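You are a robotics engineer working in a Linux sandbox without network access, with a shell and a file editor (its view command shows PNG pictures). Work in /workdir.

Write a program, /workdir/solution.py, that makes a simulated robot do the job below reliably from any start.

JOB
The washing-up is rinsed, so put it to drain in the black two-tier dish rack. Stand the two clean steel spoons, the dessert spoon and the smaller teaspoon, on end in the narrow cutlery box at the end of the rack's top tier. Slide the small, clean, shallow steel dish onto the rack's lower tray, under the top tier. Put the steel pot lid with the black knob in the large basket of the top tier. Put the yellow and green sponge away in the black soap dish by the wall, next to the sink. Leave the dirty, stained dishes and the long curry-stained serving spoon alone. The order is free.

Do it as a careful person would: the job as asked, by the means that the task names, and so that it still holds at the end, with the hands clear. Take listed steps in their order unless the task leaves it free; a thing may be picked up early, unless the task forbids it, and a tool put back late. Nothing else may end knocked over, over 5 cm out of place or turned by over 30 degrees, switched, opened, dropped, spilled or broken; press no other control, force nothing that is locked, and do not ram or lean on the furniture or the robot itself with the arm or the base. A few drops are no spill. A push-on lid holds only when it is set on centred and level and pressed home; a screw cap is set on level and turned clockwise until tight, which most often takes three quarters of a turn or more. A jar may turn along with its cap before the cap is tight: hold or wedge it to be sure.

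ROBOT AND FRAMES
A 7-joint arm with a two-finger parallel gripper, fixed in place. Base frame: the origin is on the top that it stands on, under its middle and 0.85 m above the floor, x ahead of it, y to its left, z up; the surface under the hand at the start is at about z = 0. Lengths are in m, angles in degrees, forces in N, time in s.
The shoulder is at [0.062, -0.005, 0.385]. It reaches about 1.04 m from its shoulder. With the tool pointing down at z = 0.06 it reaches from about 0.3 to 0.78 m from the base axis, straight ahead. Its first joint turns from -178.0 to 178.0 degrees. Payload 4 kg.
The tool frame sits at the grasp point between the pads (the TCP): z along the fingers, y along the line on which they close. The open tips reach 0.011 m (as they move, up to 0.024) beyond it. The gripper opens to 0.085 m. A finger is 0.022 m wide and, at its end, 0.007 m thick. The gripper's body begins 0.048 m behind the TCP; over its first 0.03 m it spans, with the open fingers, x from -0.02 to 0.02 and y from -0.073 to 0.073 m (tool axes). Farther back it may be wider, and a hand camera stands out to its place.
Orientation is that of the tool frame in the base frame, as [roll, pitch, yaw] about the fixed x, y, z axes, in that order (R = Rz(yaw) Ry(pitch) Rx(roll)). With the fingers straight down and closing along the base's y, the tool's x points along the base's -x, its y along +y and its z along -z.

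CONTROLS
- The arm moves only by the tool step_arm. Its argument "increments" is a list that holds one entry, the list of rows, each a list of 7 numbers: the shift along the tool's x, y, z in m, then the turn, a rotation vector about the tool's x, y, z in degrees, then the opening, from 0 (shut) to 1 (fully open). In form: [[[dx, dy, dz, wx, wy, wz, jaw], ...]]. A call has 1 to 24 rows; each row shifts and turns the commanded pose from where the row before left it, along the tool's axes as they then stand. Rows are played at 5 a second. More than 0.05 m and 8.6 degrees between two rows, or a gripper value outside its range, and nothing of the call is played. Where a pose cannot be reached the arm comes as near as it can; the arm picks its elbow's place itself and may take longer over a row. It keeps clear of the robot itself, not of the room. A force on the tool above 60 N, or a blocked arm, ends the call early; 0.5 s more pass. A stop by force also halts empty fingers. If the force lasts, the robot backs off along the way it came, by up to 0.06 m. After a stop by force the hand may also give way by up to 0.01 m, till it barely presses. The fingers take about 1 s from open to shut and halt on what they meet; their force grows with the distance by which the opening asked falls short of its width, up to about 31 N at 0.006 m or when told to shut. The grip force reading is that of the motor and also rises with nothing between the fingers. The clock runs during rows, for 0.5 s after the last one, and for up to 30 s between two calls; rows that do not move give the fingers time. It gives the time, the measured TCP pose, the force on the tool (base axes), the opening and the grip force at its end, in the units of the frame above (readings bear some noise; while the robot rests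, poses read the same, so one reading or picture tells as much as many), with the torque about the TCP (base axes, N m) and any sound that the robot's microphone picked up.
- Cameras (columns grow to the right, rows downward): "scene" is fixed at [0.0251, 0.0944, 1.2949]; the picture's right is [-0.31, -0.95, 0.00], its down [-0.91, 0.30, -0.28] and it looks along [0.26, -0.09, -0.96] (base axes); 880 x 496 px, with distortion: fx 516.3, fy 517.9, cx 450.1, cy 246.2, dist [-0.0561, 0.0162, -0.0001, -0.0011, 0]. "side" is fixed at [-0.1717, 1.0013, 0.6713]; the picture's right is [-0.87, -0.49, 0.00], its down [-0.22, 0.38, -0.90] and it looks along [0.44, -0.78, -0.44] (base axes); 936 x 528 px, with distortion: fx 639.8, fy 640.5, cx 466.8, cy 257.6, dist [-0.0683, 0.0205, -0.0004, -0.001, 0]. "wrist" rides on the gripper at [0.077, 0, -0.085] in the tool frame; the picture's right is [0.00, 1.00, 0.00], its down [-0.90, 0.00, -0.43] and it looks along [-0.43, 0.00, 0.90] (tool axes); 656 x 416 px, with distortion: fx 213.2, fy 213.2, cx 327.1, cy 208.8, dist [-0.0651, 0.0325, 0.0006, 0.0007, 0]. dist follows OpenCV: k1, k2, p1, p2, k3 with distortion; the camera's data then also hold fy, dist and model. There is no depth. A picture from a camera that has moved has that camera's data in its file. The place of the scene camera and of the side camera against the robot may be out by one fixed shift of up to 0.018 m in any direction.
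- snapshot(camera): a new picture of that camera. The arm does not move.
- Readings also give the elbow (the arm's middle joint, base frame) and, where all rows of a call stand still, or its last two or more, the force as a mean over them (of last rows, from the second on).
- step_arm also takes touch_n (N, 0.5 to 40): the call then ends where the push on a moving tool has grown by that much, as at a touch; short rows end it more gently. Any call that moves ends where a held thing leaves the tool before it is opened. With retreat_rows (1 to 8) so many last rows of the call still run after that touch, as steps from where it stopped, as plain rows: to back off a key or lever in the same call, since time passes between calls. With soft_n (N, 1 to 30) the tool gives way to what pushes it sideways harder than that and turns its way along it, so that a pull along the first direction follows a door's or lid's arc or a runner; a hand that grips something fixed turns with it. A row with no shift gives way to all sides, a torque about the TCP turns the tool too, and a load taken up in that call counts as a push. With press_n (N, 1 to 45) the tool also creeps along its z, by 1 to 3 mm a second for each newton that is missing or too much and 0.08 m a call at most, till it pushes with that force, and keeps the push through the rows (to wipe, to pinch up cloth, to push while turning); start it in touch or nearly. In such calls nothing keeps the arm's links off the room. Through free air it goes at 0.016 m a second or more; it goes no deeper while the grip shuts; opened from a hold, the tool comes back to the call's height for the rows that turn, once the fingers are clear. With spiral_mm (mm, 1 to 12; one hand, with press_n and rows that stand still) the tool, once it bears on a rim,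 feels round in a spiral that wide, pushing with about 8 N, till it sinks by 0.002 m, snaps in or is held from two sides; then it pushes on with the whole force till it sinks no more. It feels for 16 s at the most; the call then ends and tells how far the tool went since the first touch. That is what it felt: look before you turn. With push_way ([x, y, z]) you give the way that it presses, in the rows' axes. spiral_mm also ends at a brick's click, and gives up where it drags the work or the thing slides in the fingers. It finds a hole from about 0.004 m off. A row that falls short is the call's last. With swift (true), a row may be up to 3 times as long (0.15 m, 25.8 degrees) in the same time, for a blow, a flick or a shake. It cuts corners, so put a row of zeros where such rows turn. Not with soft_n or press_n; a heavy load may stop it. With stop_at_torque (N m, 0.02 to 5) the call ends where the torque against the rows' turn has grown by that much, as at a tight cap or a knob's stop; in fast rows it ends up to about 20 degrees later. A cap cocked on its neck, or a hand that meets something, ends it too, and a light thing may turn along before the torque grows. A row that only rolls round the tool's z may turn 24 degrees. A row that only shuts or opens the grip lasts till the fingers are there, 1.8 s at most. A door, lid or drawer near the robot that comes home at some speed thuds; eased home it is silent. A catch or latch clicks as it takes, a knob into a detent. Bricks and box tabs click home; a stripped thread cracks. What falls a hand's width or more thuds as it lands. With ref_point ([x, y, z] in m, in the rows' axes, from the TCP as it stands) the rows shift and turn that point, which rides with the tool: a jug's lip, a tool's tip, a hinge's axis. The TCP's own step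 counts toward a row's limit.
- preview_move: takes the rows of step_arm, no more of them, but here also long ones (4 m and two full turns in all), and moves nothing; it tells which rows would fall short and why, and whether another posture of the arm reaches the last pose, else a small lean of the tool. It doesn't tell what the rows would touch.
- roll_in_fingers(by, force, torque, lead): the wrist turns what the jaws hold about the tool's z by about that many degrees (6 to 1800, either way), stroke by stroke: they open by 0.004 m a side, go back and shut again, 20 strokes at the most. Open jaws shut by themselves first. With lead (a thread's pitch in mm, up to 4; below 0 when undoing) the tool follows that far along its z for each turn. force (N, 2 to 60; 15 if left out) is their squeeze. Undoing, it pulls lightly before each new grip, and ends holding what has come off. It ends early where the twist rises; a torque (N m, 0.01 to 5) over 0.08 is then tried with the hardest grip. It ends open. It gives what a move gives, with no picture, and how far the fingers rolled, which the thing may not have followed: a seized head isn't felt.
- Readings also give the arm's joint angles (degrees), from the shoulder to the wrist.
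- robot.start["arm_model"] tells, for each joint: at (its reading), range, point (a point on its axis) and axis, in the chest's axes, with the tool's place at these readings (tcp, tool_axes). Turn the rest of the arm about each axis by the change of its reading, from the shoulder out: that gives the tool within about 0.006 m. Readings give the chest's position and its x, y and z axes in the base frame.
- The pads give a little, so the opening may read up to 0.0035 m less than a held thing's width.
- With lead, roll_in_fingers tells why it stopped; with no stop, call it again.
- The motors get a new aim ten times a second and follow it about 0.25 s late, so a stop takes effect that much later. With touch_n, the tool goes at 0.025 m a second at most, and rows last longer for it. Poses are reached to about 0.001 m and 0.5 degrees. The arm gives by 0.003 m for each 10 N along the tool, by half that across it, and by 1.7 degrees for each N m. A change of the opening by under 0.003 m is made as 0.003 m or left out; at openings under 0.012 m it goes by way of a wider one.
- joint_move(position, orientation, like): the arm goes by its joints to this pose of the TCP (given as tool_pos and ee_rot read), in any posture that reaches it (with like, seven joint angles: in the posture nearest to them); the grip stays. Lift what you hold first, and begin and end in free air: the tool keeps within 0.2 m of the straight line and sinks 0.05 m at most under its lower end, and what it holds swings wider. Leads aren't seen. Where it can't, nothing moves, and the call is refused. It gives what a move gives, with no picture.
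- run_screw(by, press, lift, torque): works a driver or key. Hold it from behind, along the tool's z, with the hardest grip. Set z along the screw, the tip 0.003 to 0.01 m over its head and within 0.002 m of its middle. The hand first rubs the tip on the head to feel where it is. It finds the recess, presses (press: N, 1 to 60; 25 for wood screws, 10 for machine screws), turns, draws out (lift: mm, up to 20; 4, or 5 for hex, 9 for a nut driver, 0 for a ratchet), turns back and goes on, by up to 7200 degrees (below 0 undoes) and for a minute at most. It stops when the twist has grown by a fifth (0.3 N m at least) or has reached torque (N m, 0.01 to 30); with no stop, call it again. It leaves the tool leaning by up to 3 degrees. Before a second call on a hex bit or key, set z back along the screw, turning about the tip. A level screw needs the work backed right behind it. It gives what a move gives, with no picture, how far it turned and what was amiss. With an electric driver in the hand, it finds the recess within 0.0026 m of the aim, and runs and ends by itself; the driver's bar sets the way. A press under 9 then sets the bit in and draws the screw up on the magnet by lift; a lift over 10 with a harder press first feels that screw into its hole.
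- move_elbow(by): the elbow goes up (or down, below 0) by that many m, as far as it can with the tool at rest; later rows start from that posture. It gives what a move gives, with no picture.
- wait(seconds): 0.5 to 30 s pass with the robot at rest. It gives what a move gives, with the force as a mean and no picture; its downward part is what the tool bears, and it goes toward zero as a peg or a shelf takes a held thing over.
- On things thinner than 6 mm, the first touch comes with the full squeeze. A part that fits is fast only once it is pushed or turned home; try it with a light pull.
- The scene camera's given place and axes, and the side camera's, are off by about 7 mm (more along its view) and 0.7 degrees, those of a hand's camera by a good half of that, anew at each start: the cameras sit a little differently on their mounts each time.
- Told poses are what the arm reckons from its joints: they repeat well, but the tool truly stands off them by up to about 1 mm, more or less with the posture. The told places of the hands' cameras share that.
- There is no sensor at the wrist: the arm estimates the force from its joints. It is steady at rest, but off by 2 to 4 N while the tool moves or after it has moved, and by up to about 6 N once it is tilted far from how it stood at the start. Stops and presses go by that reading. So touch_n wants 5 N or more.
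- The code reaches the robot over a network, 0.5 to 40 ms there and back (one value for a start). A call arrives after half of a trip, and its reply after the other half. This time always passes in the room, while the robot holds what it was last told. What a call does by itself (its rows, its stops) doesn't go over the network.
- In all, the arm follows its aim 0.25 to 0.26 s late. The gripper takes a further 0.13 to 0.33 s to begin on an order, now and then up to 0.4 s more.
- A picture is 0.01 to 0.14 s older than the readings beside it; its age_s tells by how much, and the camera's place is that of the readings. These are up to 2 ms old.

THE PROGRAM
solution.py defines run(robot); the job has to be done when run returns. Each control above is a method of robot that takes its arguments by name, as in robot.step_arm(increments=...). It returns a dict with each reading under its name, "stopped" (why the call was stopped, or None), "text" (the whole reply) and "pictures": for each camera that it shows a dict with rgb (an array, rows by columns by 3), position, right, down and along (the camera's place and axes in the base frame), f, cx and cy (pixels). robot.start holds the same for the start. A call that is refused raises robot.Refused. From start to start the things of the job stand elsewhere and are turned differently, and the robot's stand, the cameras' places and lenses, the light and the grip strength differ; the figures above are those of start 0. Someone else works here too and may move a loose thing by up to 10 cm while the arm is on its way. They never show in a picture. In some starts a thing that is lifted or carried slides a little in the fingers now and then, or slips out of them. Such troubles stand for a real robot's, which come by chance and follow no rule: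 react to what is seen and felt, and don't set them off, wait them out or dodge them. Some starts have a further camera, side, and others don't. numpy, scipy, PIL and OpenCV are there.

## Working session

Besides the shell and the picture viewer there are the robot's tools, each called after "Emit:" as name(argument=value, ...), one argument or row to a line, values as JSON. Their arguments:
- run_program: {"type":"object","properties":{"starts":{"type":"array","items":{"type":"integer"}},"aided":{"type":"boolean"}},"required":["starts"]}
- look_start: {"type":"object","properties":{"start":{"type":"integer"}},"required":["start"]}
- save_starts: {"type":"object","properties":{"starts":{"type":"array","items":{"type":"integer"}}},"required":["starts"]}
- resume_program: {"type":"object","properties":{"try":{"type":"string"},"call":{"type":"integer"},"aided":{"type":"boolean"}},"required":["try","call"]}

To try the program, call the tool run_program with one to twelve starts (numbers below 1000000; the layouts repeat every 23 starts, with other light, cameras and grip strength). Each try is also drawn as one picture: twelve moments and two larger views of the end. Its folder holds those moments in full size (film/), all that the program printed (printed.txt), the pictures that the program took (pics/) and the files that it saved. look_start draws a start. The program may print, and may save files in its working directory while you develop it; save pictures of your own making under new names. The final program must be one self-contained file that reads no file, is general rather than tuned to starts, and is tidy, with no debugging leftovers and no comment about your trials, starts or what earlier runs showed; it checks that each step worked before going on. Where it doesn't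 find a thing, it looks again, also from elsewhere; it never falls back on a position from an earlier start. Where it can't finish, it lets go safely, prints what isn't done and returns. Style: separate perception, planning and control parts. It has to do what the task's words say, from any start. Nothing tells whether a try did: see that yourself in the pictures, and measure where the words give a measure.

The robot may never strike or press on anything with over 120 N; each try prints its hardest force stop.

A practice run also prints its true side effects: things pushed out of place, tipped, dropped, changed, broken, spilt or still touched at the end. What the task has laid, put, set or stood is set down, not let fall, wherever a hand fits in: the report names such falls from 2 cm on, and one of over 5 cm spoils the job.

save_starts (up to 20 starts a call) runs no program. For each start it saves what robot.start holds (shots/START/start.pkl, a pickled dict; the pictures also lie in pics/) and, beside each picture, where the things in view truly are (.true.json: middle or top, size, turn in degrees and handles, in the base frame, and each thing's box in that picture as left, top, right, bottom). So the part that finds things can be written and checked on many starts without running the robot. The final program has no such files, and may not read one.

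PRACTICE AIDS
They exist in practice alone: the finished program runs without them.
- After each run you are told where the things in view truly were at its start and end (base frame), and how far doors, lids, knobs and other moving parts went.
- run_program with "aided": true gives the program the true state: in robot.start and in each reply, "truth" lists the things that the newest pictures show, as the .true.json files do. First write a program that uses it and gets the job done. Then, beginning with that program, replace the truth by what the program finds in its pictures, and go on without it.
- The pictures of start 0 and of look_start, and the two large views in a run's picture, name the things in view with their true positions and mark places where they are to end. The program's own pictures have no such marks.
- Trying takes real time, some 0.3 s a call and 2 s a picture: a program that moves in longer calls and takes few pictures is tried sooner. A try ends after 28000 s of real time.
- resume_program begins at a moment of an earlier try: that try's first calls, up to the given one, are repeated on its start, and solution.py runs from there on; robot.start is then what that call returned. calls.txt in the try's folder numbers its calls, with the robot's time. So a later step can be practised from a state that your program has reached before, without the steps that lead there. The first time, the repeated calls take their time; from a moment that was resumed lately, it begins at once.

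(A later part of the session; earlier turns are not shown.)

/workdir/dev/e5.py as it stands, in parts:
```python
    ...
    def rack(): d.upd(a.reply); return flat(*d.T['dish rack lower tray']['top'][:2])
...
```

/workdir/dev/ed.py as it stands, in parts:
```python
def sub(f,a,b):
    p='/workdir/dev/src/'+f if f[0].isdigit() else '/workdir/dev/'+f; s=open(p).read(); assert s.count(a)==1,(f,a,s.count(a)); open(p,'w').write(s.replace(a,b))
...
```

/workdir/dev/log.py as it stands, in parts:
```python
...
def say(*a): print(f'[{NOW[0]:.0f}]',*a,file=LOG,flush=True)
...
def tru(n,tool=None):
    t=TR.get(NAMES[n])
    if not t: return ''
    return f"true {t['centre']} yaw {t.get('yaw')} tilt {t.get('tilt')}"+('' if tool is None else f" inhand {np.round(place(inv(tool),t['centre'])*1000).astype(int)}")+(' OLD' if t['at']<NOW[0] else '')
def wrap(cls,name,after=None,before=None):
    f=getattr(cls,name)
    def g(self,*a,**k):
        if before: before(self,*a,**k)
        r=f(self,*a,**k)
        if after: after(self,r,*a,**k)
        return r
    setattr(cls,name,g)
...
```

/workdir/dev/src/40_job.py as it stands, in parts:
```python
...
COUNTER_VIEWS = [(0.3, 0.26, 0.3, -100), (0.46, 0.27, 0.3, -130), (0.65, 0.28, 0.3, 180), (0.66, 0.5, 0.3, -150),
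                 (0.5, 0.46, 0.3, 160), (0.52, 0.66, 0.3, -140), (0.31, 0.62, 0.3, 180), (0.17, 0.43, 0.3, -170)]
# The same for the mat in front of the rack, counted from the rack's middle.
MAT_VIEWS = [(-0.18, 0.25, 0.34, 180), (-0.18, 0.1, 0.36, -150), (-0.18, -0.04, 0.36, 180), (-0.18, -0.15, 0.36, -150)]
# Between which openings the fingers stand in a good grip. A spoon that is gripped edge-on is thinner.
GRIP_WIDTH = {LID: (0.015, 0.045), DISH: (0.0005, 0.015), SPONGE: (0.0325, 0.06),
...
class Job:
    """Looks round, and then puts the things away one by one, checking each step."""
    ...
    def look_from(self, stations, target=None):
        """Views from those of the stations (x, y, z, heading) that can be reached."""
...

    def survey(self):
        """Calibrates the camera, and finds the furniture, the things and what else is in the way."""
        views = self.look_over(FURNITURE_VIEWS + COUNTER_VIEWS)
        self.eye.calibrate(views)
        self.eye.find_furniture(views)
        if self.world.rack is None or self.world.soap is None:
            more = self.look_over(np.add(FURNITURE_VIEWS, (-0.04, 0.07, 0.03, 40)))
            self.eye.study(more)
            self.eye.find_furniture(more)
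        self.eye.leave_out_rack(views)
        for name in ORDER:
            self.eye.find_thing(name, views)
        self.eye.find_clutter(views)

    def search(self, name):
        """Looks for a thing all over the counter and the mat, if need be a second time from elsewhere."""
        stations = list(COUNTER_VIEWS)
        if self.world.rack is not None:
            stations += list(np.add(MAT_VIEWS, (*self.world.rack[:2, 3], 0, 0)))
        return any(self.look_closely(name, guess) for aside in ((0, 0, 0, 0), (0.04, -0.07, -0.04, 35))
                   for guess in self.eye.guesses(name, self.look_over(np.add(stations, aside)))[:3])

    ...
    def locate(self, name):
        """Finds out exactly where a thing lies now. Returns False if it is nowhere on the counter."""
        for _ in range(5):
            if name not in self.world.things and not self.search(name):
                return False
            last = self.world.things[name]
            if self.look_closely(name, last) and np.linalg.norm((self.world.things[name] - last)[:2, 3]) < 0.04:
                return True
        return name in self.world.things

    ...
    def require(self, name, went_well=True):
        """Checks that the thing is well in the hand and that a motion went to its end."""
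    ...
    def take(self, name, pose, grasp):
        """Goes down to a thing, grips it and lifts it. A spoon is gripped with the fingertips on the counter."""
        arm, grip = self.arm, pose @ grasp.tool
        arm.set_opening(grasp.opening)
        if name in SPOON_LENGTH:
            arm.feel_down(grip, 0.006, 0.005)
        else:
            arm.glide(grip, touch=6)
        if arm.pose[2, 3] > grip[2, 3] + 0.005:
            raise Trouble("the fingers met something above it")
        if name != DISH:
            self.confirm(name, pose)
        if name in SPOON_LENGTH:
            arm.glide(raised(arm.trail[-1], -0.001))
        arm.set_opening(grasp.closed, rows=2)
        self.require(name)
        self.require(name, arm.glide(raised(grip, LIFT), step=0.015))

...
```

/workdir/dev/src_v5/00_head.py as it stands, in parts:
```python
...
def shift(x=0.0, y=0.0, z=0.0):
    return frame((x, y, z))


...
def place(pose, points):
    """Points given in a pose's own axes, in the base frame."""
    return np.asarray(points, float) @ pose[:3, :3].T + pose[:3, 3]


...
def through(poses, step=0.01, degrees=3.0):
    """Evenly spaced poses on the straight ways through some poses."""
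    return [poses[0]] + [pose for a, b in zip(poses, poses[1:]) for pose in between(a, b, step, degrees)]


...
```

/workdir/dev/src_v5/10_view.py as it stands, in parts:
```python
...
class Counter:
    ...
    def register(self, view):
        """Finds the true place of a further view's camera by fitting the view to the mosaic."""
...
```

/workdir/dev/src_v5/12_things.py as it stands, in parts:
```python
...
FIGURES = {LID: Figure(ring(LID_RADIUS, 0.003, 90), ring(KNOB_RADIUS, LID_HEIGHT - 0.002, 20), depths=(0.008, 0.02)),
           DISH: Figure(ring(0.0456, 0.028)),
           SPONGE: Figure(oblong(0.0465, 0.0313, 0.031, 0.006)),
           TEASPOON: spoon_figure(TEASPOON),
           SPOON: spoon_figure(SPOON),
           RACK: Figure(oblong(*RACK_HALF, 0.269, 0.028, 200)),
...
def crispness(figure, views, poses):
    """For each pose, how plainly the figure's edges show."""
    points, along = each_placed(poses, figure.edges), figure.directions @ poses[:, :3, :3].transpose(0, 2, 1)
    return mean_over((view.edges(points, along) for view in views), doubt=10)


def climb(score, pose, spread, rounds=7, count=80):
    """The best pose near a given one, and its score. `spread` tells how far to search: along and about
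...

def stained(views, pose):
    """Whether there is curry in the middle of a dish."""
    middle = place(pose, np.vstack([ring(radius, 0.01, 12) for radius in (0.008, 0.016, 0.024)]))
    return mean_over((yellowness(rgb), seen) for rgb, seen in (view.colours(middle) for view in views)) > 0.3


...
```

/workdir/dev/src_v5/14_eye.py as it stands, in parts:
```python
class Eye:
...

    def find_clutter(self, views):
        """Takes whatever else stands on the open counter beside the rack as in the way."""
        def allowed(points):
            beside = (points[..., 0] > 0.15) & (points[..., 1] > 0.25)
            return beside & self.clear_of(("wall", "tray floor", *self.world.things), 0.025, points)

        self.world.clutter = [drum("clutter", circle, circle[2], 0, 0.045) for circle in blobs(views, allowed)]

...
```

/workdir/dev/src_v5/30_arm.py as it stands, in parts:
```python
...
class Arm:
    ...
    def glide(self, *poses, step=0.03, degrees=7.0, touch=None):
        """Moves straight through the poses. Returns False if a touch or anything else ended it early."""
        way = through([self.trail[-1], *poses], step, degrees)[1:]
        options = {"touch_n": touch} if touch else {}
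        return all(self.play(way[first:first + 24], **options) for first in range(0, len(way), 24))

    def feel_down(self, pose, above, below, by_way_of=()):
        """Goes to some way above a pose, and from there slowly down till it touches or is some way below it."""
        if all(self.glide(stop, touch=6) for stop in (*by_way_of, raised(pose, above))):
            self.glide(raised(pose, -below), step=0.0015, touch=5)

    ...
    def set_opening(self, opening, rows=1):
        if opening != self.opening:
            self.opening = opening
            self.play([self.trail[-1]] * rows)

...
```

Emit:
resume_program(
  try="046_start210",
  call=165,
  aided=true,
)

```text
start 210: the program ran to its end; ended at 418 s after 1 calls; force stops 0; side effects: dessert spoon is still touched; picture: runs/047_start210/film.png
truly, at the start (base frame, m): spoon middle [0.34, 0.257, 0.009], turned 115.0 degrees; dish rack cutlery box top [0.596, 0.039, 0.179], turned 180.0 degrees; teaspoon middle [0.405, 0.576, 0.007], turned -50.0 degrees; steel chutney dish middle [0.223, 0.499, 0.015], turned 28.0 degrees; dish rack lower tray top [0.596, -0.138, 0.033], turned 180.0 degrees; pot lid middle [0.557, 0.323, 0.028], turned -24.0 degrees; dish rack top basket top [0.596, -0.186, 0.179], turned 180.0 degrees; sponge middle [0.556, 0.569, 0.016]; dish rack middle [0.596, -0.138, 0.138], turned 180.0 degrees; drying mat middle [0.542, -0.133, 0.002], turned 180.0 degrees; sink wall socket switch middle [0.276, -0.39, 0.31], turned to -7.0 degrees (shut -7.0, open 7.0)
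truly, at the end (base frame, m): spoon middle [0.478, 0.348, 0.08], turned 101.0 degrees; dish rack cutlery box top [0.596, 0.039, 0.179], turned 180.0 degrees; teaspoon middle [0.405, 0.576, 0.007], turned -50.0 degrees; steel chutney dish middle [0.528, -0.139, 0.048], turned -45.0 degrees; dish rack lower tray top [0.596, -0.138, 0.033], turned 180.0 degrees; pot lid middle [0.597, -0.185, 0.25], turned -24.0 degrees; sponge middle [0.084, -0.283, 0.032]; black soap dish top [0.055, -0.284, 0.004], turned 180.0 degrees; dal bowl middle [0.433, 0.735, 0.022], turned 180.0 degrees
truly, parts that move: sink wall socket switch turns from -7 (shut) to 7 (open) degrees: -7 at the start, -7 to -7 on the way, -7 at the end; left tap handle turns from 0 (shut) to 90 (open) degrees: 0 at the start, 0 to 0 on the way, 0 at the end; tap spout turns from 0 (shut) to -75 (open) degrees: 0 at the start, 0 to 0 on the way, 0 at the end
None [0.484, 0.3062, 0.0968] [179.8, -19.9, 100.6] [0.3, -0.2, 0.3] 0.0107 None
spoon [0.478, 0.348, 0.08] 101.0 0
teaspoon [0.405, 0.576, 0.007] -50.0 0
pot lid [0.597, -0.185, 0.25] -24.0 0
```

Emit:
resume_program(
  try="046_start218",
  call=213,
  aided=true,
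)

```text
start 218: the program ran to its end; ended at 557 s after 1 calls; force stops 0; side effects: teaspoon is still touched; picture: runs/048_start218/film.png
truly, at the start (base frame, m): spoon middle [0.285, 0.246, 0.009], turned -78.0 degrees; dish rack cutlery box top [0.531, -0.011, 0.179], turned 180.0 degrees; teaspoon middle [0.405, 0.5, 0.007], turned -37.0 degrees; steel chutney dish middle [0.214, 0.454, 0.015], turned -31.0 degrees; dish rack lower tray top [0.531, -0.188, 0.033], turned 180.0 degrees; pot lid middle [0.511, 0.287, 0.028], turned 178.0 degrees; dish rack top basket top [0.531, -0.236, 0.179], turned 180.0 degrees; sponge middle [0.576, 0.51, 0.016]; black soap dish top [0.005, -0.334, 0.004], turned 180.0 degrees; dish rack middle [0.531, -0.188, 0.138], turned 180.0 degrees; sink wall socket switch middle [0.226, -0.44, 0.31], turned to -7.0 degrees (shut -7.0, open 7.0); hand grater middle [0.06, -0.442, 0.47], turned 180.0 degrees
truly, at the end (base frame, m): spoon middle [0.493, 0.035, 0.271], turned -88.0 degrees; teaspoon middle [0.436, 0.015, 0.331], turned -90.0 degrees; steel chutney dish middle [0.466, -0.187, 0.048], turned -134.0 degrees; dish rack lower tray top [0.531, -0.188, 0.033], turned 180.0 degrees; pot lid middle [0.531, -0.236, 0.25], turned -176.0 degrees; sponge middle [0.036, -0.332, 0.032]; black soap dish top [0.005, -0.334, 0.004], turned 180.0 degrees; dish rack middle [0.531, -0.188, 0.138], turned 180.0 degrees; drying mat middle [0.477, -0.183, 0.002], turned 180.0 degrees
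truly, parts that move: sink wall socket switch turns from -7 (shut) to 7 (open) degrees: -7 at the start, -7 to -7 on the way, -7 at the end; left tap handle turns from 0 (shut) to 90 (open) degrees: 0 at the start, 0 to 0 on the way, 0 at the end
stopped in row 2: the force on the tool changed by as much as was asked; the commanded pose now lies on the row's line, as far along as the tool got [0.4365, 0.049, 0.3777] [-179.5, 76.3, 90.8] [-1.8, -0.5, -1.9] 0.0093 None
spoon [0.493, 0.035, 0.271] -88.0 107
teaspoon [0.436, 0.015, 0.331] -90.0 106
pot lid [0.531, -0.236, 0.25] -176.0 0
```

Emit:
resume_program(
  try="046_start212",
  call=48,
  aided=true,
)

```text
start 212: the program ran to its end; ended at 128 s after 1 calls; force stops 0; side effects: pot lid is still touched; picture: runs/049_start212/film.png
truly, at the start (base frame, m): spoon middle [0.423, 0.254, 0.009], turned 88.0 degrees; dish rack cutlery box top [0.593, 0.039, 0.179], turned 180.0 degrees; teaspoon middle [0.506, 0.472, 0.007], turned 26.0 degrees; steel chutney dish middle [0.298, 0.511, 0.015], turned 156.0 degrees; dish rack lower tray top [0.593, -0.138, 0.033], turned 180.0 degrees; pot lid middle [0.583, 0.251, 0.028], turned -89.0 degrees; dish rack top basket top [0.593, -0.186, 0.179], turned 180.0 degrees; sponge middle [0.451, 0.595, 0.016]; black soap dish top [0.055, -0.284, 0.004], turned 180.0 degrees; dish rack middle [0.593, -0.138, 0.138], turned 180.0 degrees; sink wall socket switch middle [0.276, -0.39, 0.31], turned to -7.0 degrees (shut -7.0, open 7.0); drying mat middle [0.539, -0.133, 0.002], turned 180.0 degrees
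truly, at the end (base frame, m): spoon middle [0.423, 0.254, 0.009], turned 88.0 degrees; dish rack cutlery box top [0.593, 0.039, 0.179], turned 180.0 degrees; teaspoon middle [0.506, 0.472, 0.007], turned 26.0 degrees; steel chutney dish middle [0.298, 0.511, 0.015], turned 156.0 degrees; dish rack lower tray top [0.593, -0.138, 0.033], turned 180.0 degrees; pot lid middle [0.592, -0.187, 0.343], turned -88.0 degrees; sponge middle [0.451, 0.595, 0.016]; black soap dish top [0.055, -0.284, 0.004], turned 180.0 degrees; dish rack middle [0.593, -0.138, 0.138], turned 180.0 degrees; drying mat middle [0.539, -0.133, 0.002], turned 180.0 degrees; sink wall socket switch middle [0.276, -0.39, 0.31], turned to -7.0 degrees (shut -7.0, open 7.0)
truly, parts that move: sink wall socket switch turns from -7 (shut) to 7 (open) degrees: -7 at the start, -7 to -7 on the way, -7 at the end; left tap handle turns from 0 (shut) to 90 (open) degrees: 0 at the start, 0 to 0 on the way, 0 at the end
None [0.592, -0.187, 0.3735] [-180.0, -0.1, -60.0] [0.7, 1.8, -1.1] 0.0381 None
spoon [0.423, 0.254, 0.009] 88.0 0
teaspoon [0.506, 0.472, 0.007] 26.0 0
pot lid [0.592, -0.187, 0.343] -88.0 0
```

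Emit:
resume_program(
  try="046_start212",
  call=49,
  aided=true,
)

```text
start 212: the program ran to its end; ended at 130 s after 1 calls; force stops 0; side effects: none; picture: runs/050_start212/film.png
truly, at the start (base frame, m): spoon middle [0.423, 0.254, 0.009], turned 88.0 degrees; dish rack cutlery box top [0.593, 0.039, 0.179], turned 180.0 degrees; teaspoon middle [0.506, 0.472, 0.007], turned 26.0 degrees; steel chutney dish middle [0.298, 0.511, 0.015], turned 156.0 degrees; dish rack lower tray top [0.593, -0.138, 0.033], turned 180.0 degrees; pot lid middle [0.583, 0.251, 0.028], turned -89.0 degrees; dish rack top basket top [0.593, -0.186, 0.179], turned 180.0 degrees; sponge middle [0.451, 0.595, 0.016]; black soap dish top [0.055, -0.284, 0.004], turned 180.0 degrees; dish rack middle [0.593, -0.138, 0.138], turned 180.0 degrees; sink wall socket switch middle [0.276, -0.39, 0.31], turned to -7.0 degrees (shut -7.0, open 7.0); drying mat middle [0.539, -0.133, 0.002], turned 180.0 degrees
truly, at the end (base frame, m): spoon middle [0.423, 0.254, 0.009], turned 88.0 degrees; dish rack cutlery box top [0.593, 0.039, 0.179], turned -180.0 degrees; teaspoon middle [0.506, 0.472, 0.007], turned 26.0 degrees; steel chutney dish middle [0.298, 0.511, 0.015], turned 156.0 degrees; dish rack lower tray top [0.593, -0.138, 0.033], turned -180.0 degrees; pot lid middle [0.594, -0.185, 0.25], turned -84.0 degrees; sponge middle [0.451, 0.595, 0.016]; black soap dish top [0.055, -0.284, 0.004], turned 180.0 degrees; dish rack middle [0.593, -0.138, 0.138], turned -180.0 degrees; drying mat middle [0.539, -0.133, 0.002], turned -180.0 degrees; sink wall socket switch middle [0.276, -0.39, 0.31], turned to -7.0 degrees (shut -7.0, open 7.0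)
truly, parts that move: sink wall socket switch turns from -7 (shut) to 7 (open) degrees: -7 at the start, -7 to -7 on the way, -7 at the end
stopped in row 2: the held thing left the tool; the commanded pose is now the measured one [0.592, -0.1866, 0.3202] [-180.0, 0.0, -60.0] [-0.1, 0.5, 1.3] 0.0 None
spoon [0.423, 0.254, 0.009] 88.0 0
teaspoon [0.506, 0.472, 0.007] 26.0 0
pot lid [0.594, -0.185, 0.25] -84.0 0
```

Emit:
resume_program(
  try="046_start210",
  call=164,
  aided=true,
)

```text
start 210: the program ran to its end; ended at 413 s after 1 calls; force stops 0; side effects: dessert spoon is still touched; picture: runs/051_start210/film.png
truly, at the start (base frame, m): spoon middle [0.34, 0.257, 0.009], turned 115.0 degrees; dish rack cutlery box top [0.596, 0.039, 0.179], turned 180.0 degrees; teaspoon middle [0.405, 0.576, 0.007], turned -50.0 degrees; steel chutney dish middle [0.223, 0.499, 0.015], turned 28.0 degrees; dish rack lower tray top [0.596, -0.138, 0.033], turned 180.0 degrees; pot lid middle [0.557, 0.323, 0.028], turned -24.0 degrees; dish rack top basket top [0.596, -0.186, 0.179], turned 180.0 degrees; sponge middle [0.556, 0.569, 0.016]; dish rack middle [0.596, -0.138, 0.138], turned 180.0 degrees; drying mat middle [0.542, -0.133, 0.002], turned 180.0 degrees; sink wall socket switch middle [0.276, -0.39, 0.31], turned to -7.0 degrees (shut -7.0, open 7.0)
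truly, at the end (base frame, m): spoon middle [0.559, 0.069, 0.395], turned -93.0 degrees; dish rack cutlery box top [0.596, 0.039, 0.179], turned 180.0 degrees; teaspoon middle [0.405, 0.576, 0.007], turned -50.0 degrees; steel chutney dish middle [0.528, -0.139, 0.048], turned -45.0 degrees; dish rack lower tray top [0.596, -0.138, 0.033], turned 180.0 degrees; pot lid middle [0.597, -0.185, 0.25], turned -24.0 degrees; sponge middle [0.084, -0.283, 0.032]; black soap dish top [0.055, -0.284, 0.004], turned 180.0 degrees; dish rack middle [0.596, -0.138, 0.138], turned 180.0 degrees
truly, parts that move: sink wall socket switch turns from -7 (shut) to 7 (open) degrees: -7 at the start, -7 to -7 on the way, -7 at the end; left tap handle turns from 0 (shut) to 90 (open) degrees: 0 at the start, 0 to 0 on the way, 0 at the end; tap spout turns from 0 (shut) to -75 (open) degrees: 0 at the start, 0 to 0 on the way, 0 at the end
stopped in row 3: the force on the tool changed by as much as was asked; the commanded pose now lies on the row's line, as far along as the tool got [0.5588, 0.0965, 0.4315] [-177.3, 84.3, 92.7] [-0.6, 2.3, 2.9] 0.0107 None
spoon [0.559, 0.069, 0.395] -93.0 104
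teaspoon [0.405, 0.576, 0.007] -50.0 0
pot lid [0.597, -0.185, 0.25] -24.0 0
```

```bash
cd /workdir/dev; cat > /tmp/e.py <<'EOF'
exec(open('ed.py').read())
sub('30_arm.py','if all(self.glide(stop, touch=6) for stop','if all(self.glide(stop, touch=8) for stop')
sub('40_job.py','arm.glide(grip, touch=6)','arm.glide(grip, touch=8)')
sub('12_things.py','''def stained(views, pose):''','''def lid_on_tier(views, rack):
    """The pose at which the views show the lid lying on the rack's top tier, or None."""
    def fit(poses):
        return crispness(FIGURES[LID], views, poses)

    fits = [climb(fit, rack @ shift(0, y, 0.245), (0.015, 0.02, 0.015, 8, 8, 0), 12, 400)
            for y in np.arange(-0.1, 0.15, 0.04)]
    pose, score = max(fits, key=lambda found: found[1])
    return pose if score > 0.6 else None


def stained(views, pose):''')
sub('14_eye.py','''    def find_clutter(self, views):''','''    def find_lid_on_tier(self, views):
        """Looks for the lid where it may have slipped onto the top tier. Returns whether it was found."""
        pose = lid_on_tier([self.counter.register(view) for view in views], self.world.rack)
        if pose is not None:
            self.world.things[LID] = pose
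            self.world.stowed.pop(LID, None)
        return pose is not None

    def find_clutter(self, views):''')
sub('40_job.py','''# The same for the mat in front of the rack, counted from the rack's middle.
''','''# The same for the mat in front of the rack and for its top tier, counted from the rack's middle.
''')
sub('40_job.py','''# Between which openings''','''TIER_VIEWS = [(0, 0.12, 0.52, 180), (0.03, 0, 0.52, 180), (-0.03, -0.12, 0.52, -150)]
# Between which openings''')
sub('40_job.py','''    def survey(self):''','''    def by_rack(self, stations):
        return [] if self.world.rack is None else list(np.add(stations, (*self.world.rack[:2, 3], 0, 0)))

    def survey(self):''')
sub('40_job.py','''        stations = list(COUNTER_VIEWS)
        if self.world.rack is not None:
            stations += list(np.add(MAT_VIEWS, (*self.world.rack[:2, 3], 0, 0)))
''','''        stations = COUNTER_VIEWS + self.by_rack(MAT_VIEWS)
''')
sub('40_job.py','''Returns False if it is nowhere on the counter."""
        for _ in range(5):
            if name not in self.world.things and not self.search(name):
                return False
''','''Returns False if it is not to be found."""
        for _ in range(5):
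            if name not in self.world.things:
                if name == LID and self.eye.find_lid_on_tier(self.look_from(self.by_rack(TIER_VIEWS))):
                    return True
                if not self.search(name):
                    return False
''')
EOF
python3 /tmp/e.py; cat > t_drop.py <<'EOF'

# practice harness: lets go of the lid once, somewhere over the rack, to test the recovery
ORDER=(LID,); Job.ATTEMPTS=3; FIRST=[True]
_carry=Job.carry
def _c(s,n,pose,t):
    if not FIRST: return _carry(s,n,pose,t)
    FIRST.pop(); s.take(n,pose,t.grasp)
    way=through([s.arm.trail[-1],*t.carry]); d=[0,.03,.06,.09,.12,.15,.19,.23][int(abs(s.arm.robot.start['tool_pos'][0])*1e4)%8]
    i=next(i for i,p in enumerate(way) if np.linalg.norm((p-way[-1])[:2,3])<=d+1e-6)
    s.arm.glide(*way[1:i+1:3],way[i]); s.arm.set_opening(.07,5); s.arm.set_opening(0,2); say('HARNESS let go',d,place(inv(s.world.rack),s.arm.pose[:3,3]).round(3),tru(n))
    s.require(n)
Job.carry=_c
Job.search=lambda s,n:False
wrap(Eye,'find_lid_on_tier',lambda s,r,v:say('  TIER',len(v),f'#{len(SHOTS)}',r,r and (place(s.world.things[LID],(0,0,.028)).round(3),np.degrees(np.arccos(s.world.things[LID][2,2])).round()),tru(LID)))
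EOF
./mk.sh dev dev/t_drop.py
```

```text
(no output)
```

Emit:
run_program(
  starts=[140,141,142,143,144,145,146,147,148,149],
  aided=true,
)

```text
start 140: the program ran to its end; ended at 180 s after 83 calls; force stops 0; side effects: none; picture: runs/052_start140/film.png
truly, at the start (base frame, m): spoon middle [0.265, 0.311, 0.009], turned -170.0 degrees; dish rack cutlery box top [0.578, 0.039, 0.179], turned 180.0 degrees; teaspoon middle [0.445, 0.543, 0.007], turned -128.0 degrees; steel chutney dish middle [0.283, 0.497, 0.015], turned -37.0 degrees; dish rack lower tray top [0.578, -0.138, 0.033], turned 180.0 degrees; pot lid middle [0.682, 0.297, 0.028], turned 60.0 degrees; dish rack top basket top [0.578, -0.186, 0.179], turned 180.0 degrees; sponge middle [0.71, 0.607, 0.016]; black soap dish top [0.055, -0.284, 0.004], turned 180.0 degrees
truly, at the end (base frame, m): spoon middle [0.265, 0.311, 0.009], turned -170.0 degrees; dish rack cutlery box top [0.578, 0.039, 0.179], turned 180.0 degrees; teaspoon middle [0.445, 0.543, 0.007], turned -128.0 degrees; steel chutney dish middle [0.283, 0.497, 0.015], turned -37.0 degrees; dish rack lower tray top [0.578, -0.138, 0.033], turned 180.0 degrees; pot lid middle [0.577, -0.188, 0.25], turned 60.0 degrees; dish rack top basket top [0.578, -0.186, 0.179], turned 180.0 degrees; sponge middle [0.71, 0.607, 0.016]; black soap dish top [0.055, -0.284, 0.004], turned 180.0 degrees
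truly, parts that move: sink wall socket switch turns from -7 (shut) to 7 (open) degrees: -7 at the start, -7 to -7 on the way, -7 at the end; left tap handle turns from 0 (shut) to 90 (open) degrees: 0 at the start, 0 to 0 on the way, 0 at the end
Trouble with the pot lid: the fingers missed or lost it.
Everything is put away.

start 141: the program ran to its end; ended at 170 s after 77 calls; force stops 0; side effects: none; picture: runs/052_start141/film.png
truly, at the start (base frame, m): spoon middle [0.34, 0.257, 0.009], turned 115.0 degrees; dish rack cutlery box top [0.596, 0.039, 0.179], turned 180.0 degrees; teaspoon middle [0.405, 0.576, 0.007], turned -50.0 degrees; steel chutney dish middle [0.223, 0.499, 0.015], turned 28.0 degrees; dish rack lower tray top [0.596, -0.138, 0.033], turned 180.0 degrees; pot lid middle [0.557, 0.323, 0.028], turned -24.0 degrees; dish rack top basket top [0.596, -0.186, 0.179], turned 180.0 degrees; sponge middle [0.556, 0.569, 0.016]; black soap dish top [0.055, -0.284, 0.004], turned 180.0 degrees
truly, at the end (base frame, m): spoon middle [0.34, 0.257, 0.009], turned 115.0 degrees; dish rack cutlery box top [0.596, 0.038, 0.179], turned 180.0 degrees; teaspoon middle [0.405, 0.576, 0.007], turned -50.0 degrees; steel chutney dish middle [0.223, 0.499, 0.015], turned 28.0 degrees; dish rack lower tray top [0.596, -0.138, 0.033], turned 180.0 degrees; pot lid middle [0.596, -0.186, 0.25], turned -25.0 degrees; dish rack top basket top [0.596, -0.186, 0.179], turned 180.0 degrees; sponge middle [0.556, 0.569, 0.016]; black soap dish top [0.055, -0.284, 0.004], turned 180.0 degrees
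truly, parts that move: sink wall socket switch turns from -7 (shut) to 7 (open) degrees: -7 at the start, -7 to -7 on the way, -7 at the end; left tap handle turns from 0 (shut) to 90 (open) degrees: 0 at the start, 0 to 0 on the way, 0 at the end
Trouble with the pot lid: the fingers missed or lost it.
Everything is put away.

start 142: the program ran to its end; ended at 196 s after 87 calls; force stops 0; side effects: pot lid was let fall 2 cm into its place; picture: runs/052_start142/film.png
truly, at the start (base frame, m): spoon middle [0.522, 0.418, 0.009], turned -165.0 degrees; dish rack cutlery box top [0.586, 0.039, 0.179], turned 180.0 degrees; teaspoon middle [0.488, 0.561, 0.007], turned 111.0 degrees; steel chutney dish middle [0.214, 0.362, 0.015], turned -94.0 degrees; dish rack lower tray top [0.586, -0.138, 0.033], turned 180.0 degrees; pot lid middle [0.649, 0.245, 0.028], turned -94.0 degrees; dish rack top basket top [0.586, -0.186, 0.179], turned 180.0 degrees; sponge middle [0.644, 0.574, 0.016]; black soap dish top [0.055, -0.284, 0.004], turned 180.0 degrees; dish rack middle [0.586, -0.138, 0.138], turned 180.0 degrees
truly, at the end (base frame, m): spoon middle [0.522, 0.418, 0.009], turned -165.0 degrees; teaspoon middle [0.488, 0.561, 0.007], turned 111.0 degrees; steel chutney dish middle [0.214, 0.362, 0.015], turned -94.0 degrees; dish rack lower tray top [0.586, -0.138, 0.033], turned 180.0 degrees; pot lid middle [0.483, 0.02, 0.3], turned -93.0 degrees; dish rack top basket top [0.586, -0.186, 0.179], turned 180.0 degrees; sponge middle [0.644, 0.574, 0.016]; black soap dish top [0.055, -0.284, 0.004], turned 180.0 degrees
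truly, parts that move: sink wall socket switch turns from -7 (shut) to 7 (open) degrees: -7 at the start, -7 to -7 on the way, -7 at the end; left tap handle turns from 0 (shut) to 90 (open) degrees: 0 at the start, 0 to 0 on the way, 0 at the end
Trouble with the pot lid: the fingers missed or lost it.
Trouble with the pot lid: it is not seen where it should be.
Not done: the pot lid, because it was not found.

start 143: the program ran to its end; ended at 186 s after 83 calls; force stops 0; side effects: none; picture: runs/052_start143/film.png
truly, at the start (base frame, m): spoon middle [0.423, 0.254, 0.009], turned 88.0 degrees; dish rack cutlery box top [0.593, 0.039, 0.179], turned 180.0 degrees; teaspoon middle [0.506, 0.472, 0.007], turned 26.0 degrees; steel chutney dish middle [0.298, 0.511, 0.015], turned 156.0 degrees; dish rack lower tray top [0.593, -0.138, 0.033], turned 180.0 degrees; pot lid middle [0.583, 0.251, 0.028], turned -89.0 degrees; dish rack top basket top [0.593, -0.186, 0.179], turned 180.0 degrees; sponge middle [0.451, 0.595, 0.016]; black soap dish top [0.055, -0.284, 0.004], turned 180.0 degrees
truly, at the end (base frame, m): spoon middle [0.423, 0.254, 0.009], turned 88.0 degrees; dish rack cutlery box top [0.593, 0.038, 0.179], turned 180.0 degrees; teaspoon middle [0.506, 0.472, 0.007], turned 26.0 degrees; steel chutney dish middle [0.298, 0.511, 0.015], turned 156.0 degrees; dish rack lower tray top [0.593, -0.138, 0.033], turned 180.0 degrees; pot lid middle [0.593, -0.187, 0.25], turned -86.0 degrees; dish rack top basket top [0.593, -0.186, 0.179], turned 180.0 degrees; sponge middle [0.451, 0.595, 0.016]; black soap dish top [0.055, -0.284, 0.004], turned 180.0 degrees
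truly, parts that move: sink wall socket switch turns from -7 (shut) to 7 (open) degrees: -7 at the start, -7 to -7 on the way, -7 at the end; left tap handle turns from 0 (shut) to 90 (open) degrees: 0 at the start, 0 to 0 on the way, 0 at the end
Trouble with the pot lid: the fingers missed or lost it.
Everything is put away.

start 144: the program ran to its end; ended at 151 s after 70 calls; force stops 0; side effects: none; picture: runs/052_start144/film.png
truly, at the start (base frame, m): spoon middle [0.299, 0.195, 0.009], turned 15.0 degrees; dish rack cutlery box top [0.582, -0.011, 0.179], turned 180.0 degrees; teaspoon middle [0.453, 0.427, 0.007], turned 155.0 degrees; steel chutney dish middle [0.297, 0.323, 0.015], turned 0.0 degrees; dish rack lower tray top [0.582, -0.188, 0.033], turned 180.0 degrees; pot lid middle [0.602, 0.216, 0.028], turned 81.0 degrees; dish rack top basket top [0.582, -0.236, 0.179], turned 180.0 degrees; sponge middle [0.695, 0.541, 0.016]; black soap dish top [0.055, -0.334, 0.004], turned 180.0 degrees; dish rack middle [0.582, -0.188, 0.138], turned 180.0 degrees
truly, at the end (base frame, m): spoon middle [0.299, 0.195, 0.009], turned 15.0 degrees; dish rack cutlery box top [0.582, -0.011, 0.179], turned 180.0 degrees; teaspoon middle [0.453, 0.427, 0.007], turned 155.0 degrees; steel chutney dish middle [0.297, 0.323, 0.015], turned 0.0 degrees; dish rack lower tray top [0.582, -0.188, 0.033], turned 180.0 degrees; pot lid middle [0.583, -0.238, 0.25], turned 82.0 degrees; dish rack top basket top [0.582, -0.236, 0.179], turned 180.0 degrees; sponge middle [0.695, 0.541, 0.016]; black soap dish top [0.055, -0.334, 0.004], turned 180.0 degrees
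truly, parts that move: sink wall socket switch turns from -7 (shut) to 7 (open) degrees: -7 at the start, -7 to -7 on the way, -7 at the end; left tap handle turns from 0 (shut) to 90 (open) degrees: 0 at the start, 0 to 0 on the way, 0 at the end
Trouble with the pot lid: the fingers missed or lost it.
Everything is put away.

start 145: the program ran to its end; ended at 169 s after 76 calls; force stops 0; side effects: none; picture: runs/052_start145/film.png
truly, at the start (base frame, m): spoon middle [0.435, 0.276, 0.009], turned 89.0 degrees; dish rack cutlery box top [0.58, 0.039, 0.179], turned 180.0 degrees; teaspoon middle [0.461, 0.497, 0.007], turned 174.0 degrees; steel chutney dish middle [0.202, 0.344, 0.015], turned -31.0 degrees; dish rack lower tray top [0.58, -0.138, 0.033], turned 180.0 degrees; pot lid middle [0.635, 0.315, 0.028], turned 58.0 degrees; dish rack top basket top [0.58, -0.186, 0.179], turned 180.0 degrees; sponge middle [0.514, 0.597, 0.016]; black soap dish top [0.055, -0.284, 0.004], turned 180.0 degrees
truly, at the end (base frame, m): spoon middle [0.435, 0.276, 0.009], turned 89.0 degrees; dish rack cutlery box top [0.58, 0.038, 0.179], turned 180.0 degrees; teaspoon middle [0.461, 0.497, 0.007], turned 174.0 degrees; steel chutney dish middle [0.202, 0.344, 0.015], turned -31.0 degrees; dish rack lower tray top [0.58, -0.138, 0.033], turned 180.0 degrees; pot lid middle [0.58, -0.187, 0.25], turned 60.0 degrees; dish rack top basket top [0.58, -0.186, 0.179], turned 180.0 degrees; sponge middle [0.514, 0.597, 0.016]; black soap dish top [0.055, -0.284, 0.004], turned 180.0 degrees
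truly, parts that move: sink wall socket switch turns from -7 (shut) to 7 (open) degrees: -7 at the start, -7 to -7 on the way, -7 at the end; left tap handle turns from 0 (shut) to 90 (open) degrees: 0 at the start, 0 to 0 on the way, 0 at the end
Trouble with the pot lid: the fingers missed or lost it.
Everything is put away.

start 146: the program ran to its end; ended at 216 s after 92 calls; force stops 0; side effects: none; picture: runs/052_start146/film.png
truly, at the start (base frame, m): spoon middle [0.396, 0.264, 0.009], turned 102.0 degrees; dish rack cutlery box top [0.599, -0.011, 0.179], turned 180.0 degrees; teaspoon middle [0.479, 0.539, 0.007], turned 96.0 degrees; steel chutney dish middle [0.266, 0.463, 0.015], turned -171.0 degrees; dish rack lower tray top [0.599, -0.188, 0.033], turned 180.0 degrees; pot lid middle [0.636, 0.344, 0.028], turned 171.0 degrees; dish rack top basket top [0.599, -0.236, 0.179], turned 180.0 degrees; sponge middle [0.401, 0.505, 0.016]; black soap dish top [0.055, -0.334, 0.004], turned 180.0 degrees; canister middle [0.65, 0.38, 0.773], turned -97.0 degrees
truly, at the end (base frame, m): spoon middle [0.396, 0.264, 0.009], turned 102.0 degrees; dish rack cutlery box top [0.599, -0.011, 0.179], turned 180.0 degrees; teaspoon middle [0.479, 0.539, 0.007], turned 96.0 degrees; steel chutney dish middle [0.266, 0.463, 0.015], turned -171.0 degrees; dish rack lower tray top [0.599, -0.188, 0.033], turned 180.0 degrees; pot lid middle [0.601, -0.236, 0.25], turned 170.0 degrees; dish rack top basket top [0.599, -0.236, 0.179], turned 180.0 degrees; sponge middle [0.401, 0.505, 0.016]; black soap dish top [0.055, -0.334, 0.004], turned 180.0 degrees
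truly, parts that move: sink wall socket switch turns from -7 (shut) to 7 (open) degrees: -7 at the start, -7 to -7 on the way, -7 at the end; left tap handle turns from 0 (shut) to 90 (open) degrees: 0 at the start, 0 to 0 on the way, 0 at the end
Trouble with the pot lid: the fingers missed or lost it.
Trouble with the pot lid: it is not seen where it should be.
Everything is put away.

start 147: the program ran to its end; ended at 201 s after 83 calls; force stops 0; side effects: pot lid was let fall 4 cm into its place; picture: runs/052_start147/film.png
truly, at the start (base frame, m): spoon middle [0.349, 0.276, 0.009], turned 158.0 degrees; dish rack cutlery box top [0.577, -0.011, 0.179], turned 180.0 degrees; teaspoon middle [0.449, 0.54, 0.007], turned 78.0 degrees; steel chutney dish middle [0.243, 0.464, 0.015], turned -75.0 degrees; dish rack lower tray top [0.577, -0.188, 0.033], turned 180.0 degrees; pot lid middle [0.659, 0.297, 0.028], turned -169.0 degrees; dish rack top basket top [0.577, -0.236, 0.179], turned 180.0 degrees; sponge middle [0.618, 0.573, 0.016]; black soap dish top [0.055, -0.334, 0.004], turned 180.0 degrees; sink wall socket switch middle [0.276, -0.44, 0.31], turned to -7.0 degrees (shut -7.0, open 7.0); dish rack middle [0.577, -0.188, 0.138], turned 180.0 degrees; hand grater middle [0.11, -0.442, 0.47], turned 180.0 degrees
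truly, at the end (base frame, m): spoon middle [0.349, 0.276, 0.009], turned 158.0 degrees; teaspoon middle [0.449, 0.54, 0.007], turned 78.0 degrees; steel chutney dish middle [0.243, 0.464, 0.015], turned -75.0 degrees; dish rack lower tray top [0.577, -0.188, 0.033], turned 180.0 degrees; pot lid middle [0.48, -0.029, 0.3], turned -170.0 degrees; dish rack top basket top [0.577, -0.236, 0.179], turned 180.0 degrees; sponge middle [0.618, 0.573, 0.016]; black soap dish top [0.055, -0.334, 0.004], turned 180.0 degrees
truly, parts that move: sink wall socket switch turns from -7 (shut) to 7 (open) degrees: -7 at the start, -7 to -7 on the way, -7 at the end; left tap handle turns from 0 (shut) to 90 (open) degrees: 0 at the start, 0 to 0 on the way, 0 at the end; tap spout turns from 0 (shut) to -75 (open) degrees: 0 at the start, 0 to 0 on the way, 0 at the end
Trouble with the pot lid: the fingers missed or lost it.
Trouble with the pot lid: it is not seen where it should be.
Not done: the pot lid, because it was not found.

start 148: the program ran to its end; ended at 151 s after 68 calls; force stops 0; side effects: pot lid was dropped, not set down; pot lid was let fall 9 cm into its place; picture: runs/052_start148/film.png
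truly, at the start (base frame, m): spoon middle [0.297, 0.426, 0.009], turned -27.0 degrees; dish rack cutlery box top [0.596, 0.039, 0.179], turned 180.0 degrees; teaspoon middle [0.476, 0.545, 0.007], turned -104.0 degrees; steel chutney dish middle [0.288, 0.218, 0.015], turned -98.0 degrees; dish rack lower tray top [0.596, -0.138, 0.033], turned 180.0 degrees; pot lid middle [0.559, 0.311, 0.028], turned 163.0 degrees; dish rack top basket top [0.596, -0.186, 0.179], turned 180.0 degrees; sponge middle [0.649, 0.537, 0.016]; black soap dish top [0.055, -0.284, 0.004], turned 180.0 degrees; sink wall socket switch middle [0.276, -0.39, 0.31], turned to -7.0 degrees (shut -7.0, open 7.0); dish rack middle [0.596, -0.138, 0.138], turned 180.0 degrees; hand grater middle [0.11, -0.392, 0.47], turned 180.0 degrees; drying mat middle [0.542, -0.133, 0.002], turned 180.0 degrees
truly, at the end (base frame, m): spoon middle [0.297, 0.426, 0.009], turned -27.0 degrees; dish rack cutlery box top [0.596, 0.039, 0.179], turned -180.0 degrees; teaspoon middle [0.476, 0.545, 0.007], turned -104.0 degrees; steel chutney dish middle [0.288, 0.218, 0.015], turned -98.0 degrees; dish rack lower tray top [0.596, -0.138, 0.033], turned -180.0 degrees; pot lid middle [0.595, -0.188, 0.25], turned 164.0 degrees; dish rack top basket top [0.596, -0.186, 0.179], turned -180.0 degrees; sponge middle [0.649, 0.537, 0.016]; black soap dish top [0.055, -0.284, 0.004], turned 180.0 degrees
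truly, parts that move: sink wall socket switch turns from -7 (shut) to 7 (open) degrees: -7 at the start, -7 to -7 on the way, -7 at the end; left tap handle turns from 0 (shut) to 90 (open) degrees: 0 at the start, 0 to 0 on the way, 0 at the end
Trouble with the pot lid: the fingers missed or lost it.
Everything is put away.

start 149: the program ran to its end; ended at 183 s after 76 calls; force stops 0; side effects: none; picture: runs/052_start149/film.png
truly, at the start (base frame, m): spoon middle [0.285, 0.246, 0.009], turned -78.0 degrees; dish rack cutlery box top [0.531, -0.011, 0.179], turned 180.0 degrees; teaspoon middle [0.405, 0.5, 0.007], turned -37.0 degrees; steel chutney dish middle [0.214, 0.454, 0.015], turned -31.0 degrees; dish rack lower tray top [0.531, -0.188, 0.033], turned 180.0 degrees; pot lid middle [0.511, 0.287, 0.028], turned 178.0 degrees; dish rack top basket top [0.531, -0.236, 0.179], turned 180.0 degrees; sponge middle [0.576, 0.51, 0.016]; black soap dish top [0.005, -0.334, 0.004], turned 180.0 degrees; dish rack middle [0.531, -0.188, 0.138], turned 180.0 degrees
truly, at the end (base frame, m): spoon middle [0.285, 0.246, 0.009], turned -78.0 degrees; dish rack cutlery box top [0.531, -0.011, 0.179], turned 180.0 degrees; teaspoon middle [0.405, 0.5, 0.007], turned -37.0 degrees; steel chutney dish middle [0.214, 0.454, 0.015], turned -31.0 degrees; dish rack lower tray top [0.531, -0.188, 0.033], turned 180.0 degrees; pot lid middle [0.531, -0.237, 0.25], turned 179.0 degrees; dish rack top basket top [0.531, -0.236, 0.179], turned 180.0 degrees; sponge middle [0.576, 0.51, 0.016]; black soap dish top [0.005, -0.334, 0.004], turned 180.0 degrees
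truly, parts that move: sink wall socket switch turns from -7 (shut) to 7 (open) degrees: -7 at the start, -7 to -7 on the way, -7 at the end; left tap handle turns from 0 (shut) to 90 (open) degrees: 0 at the start, 0 to 0 on the way, 0 at the end
Trouble with the pot lid: the fingers missed or lost it.
Everything is put away.
```

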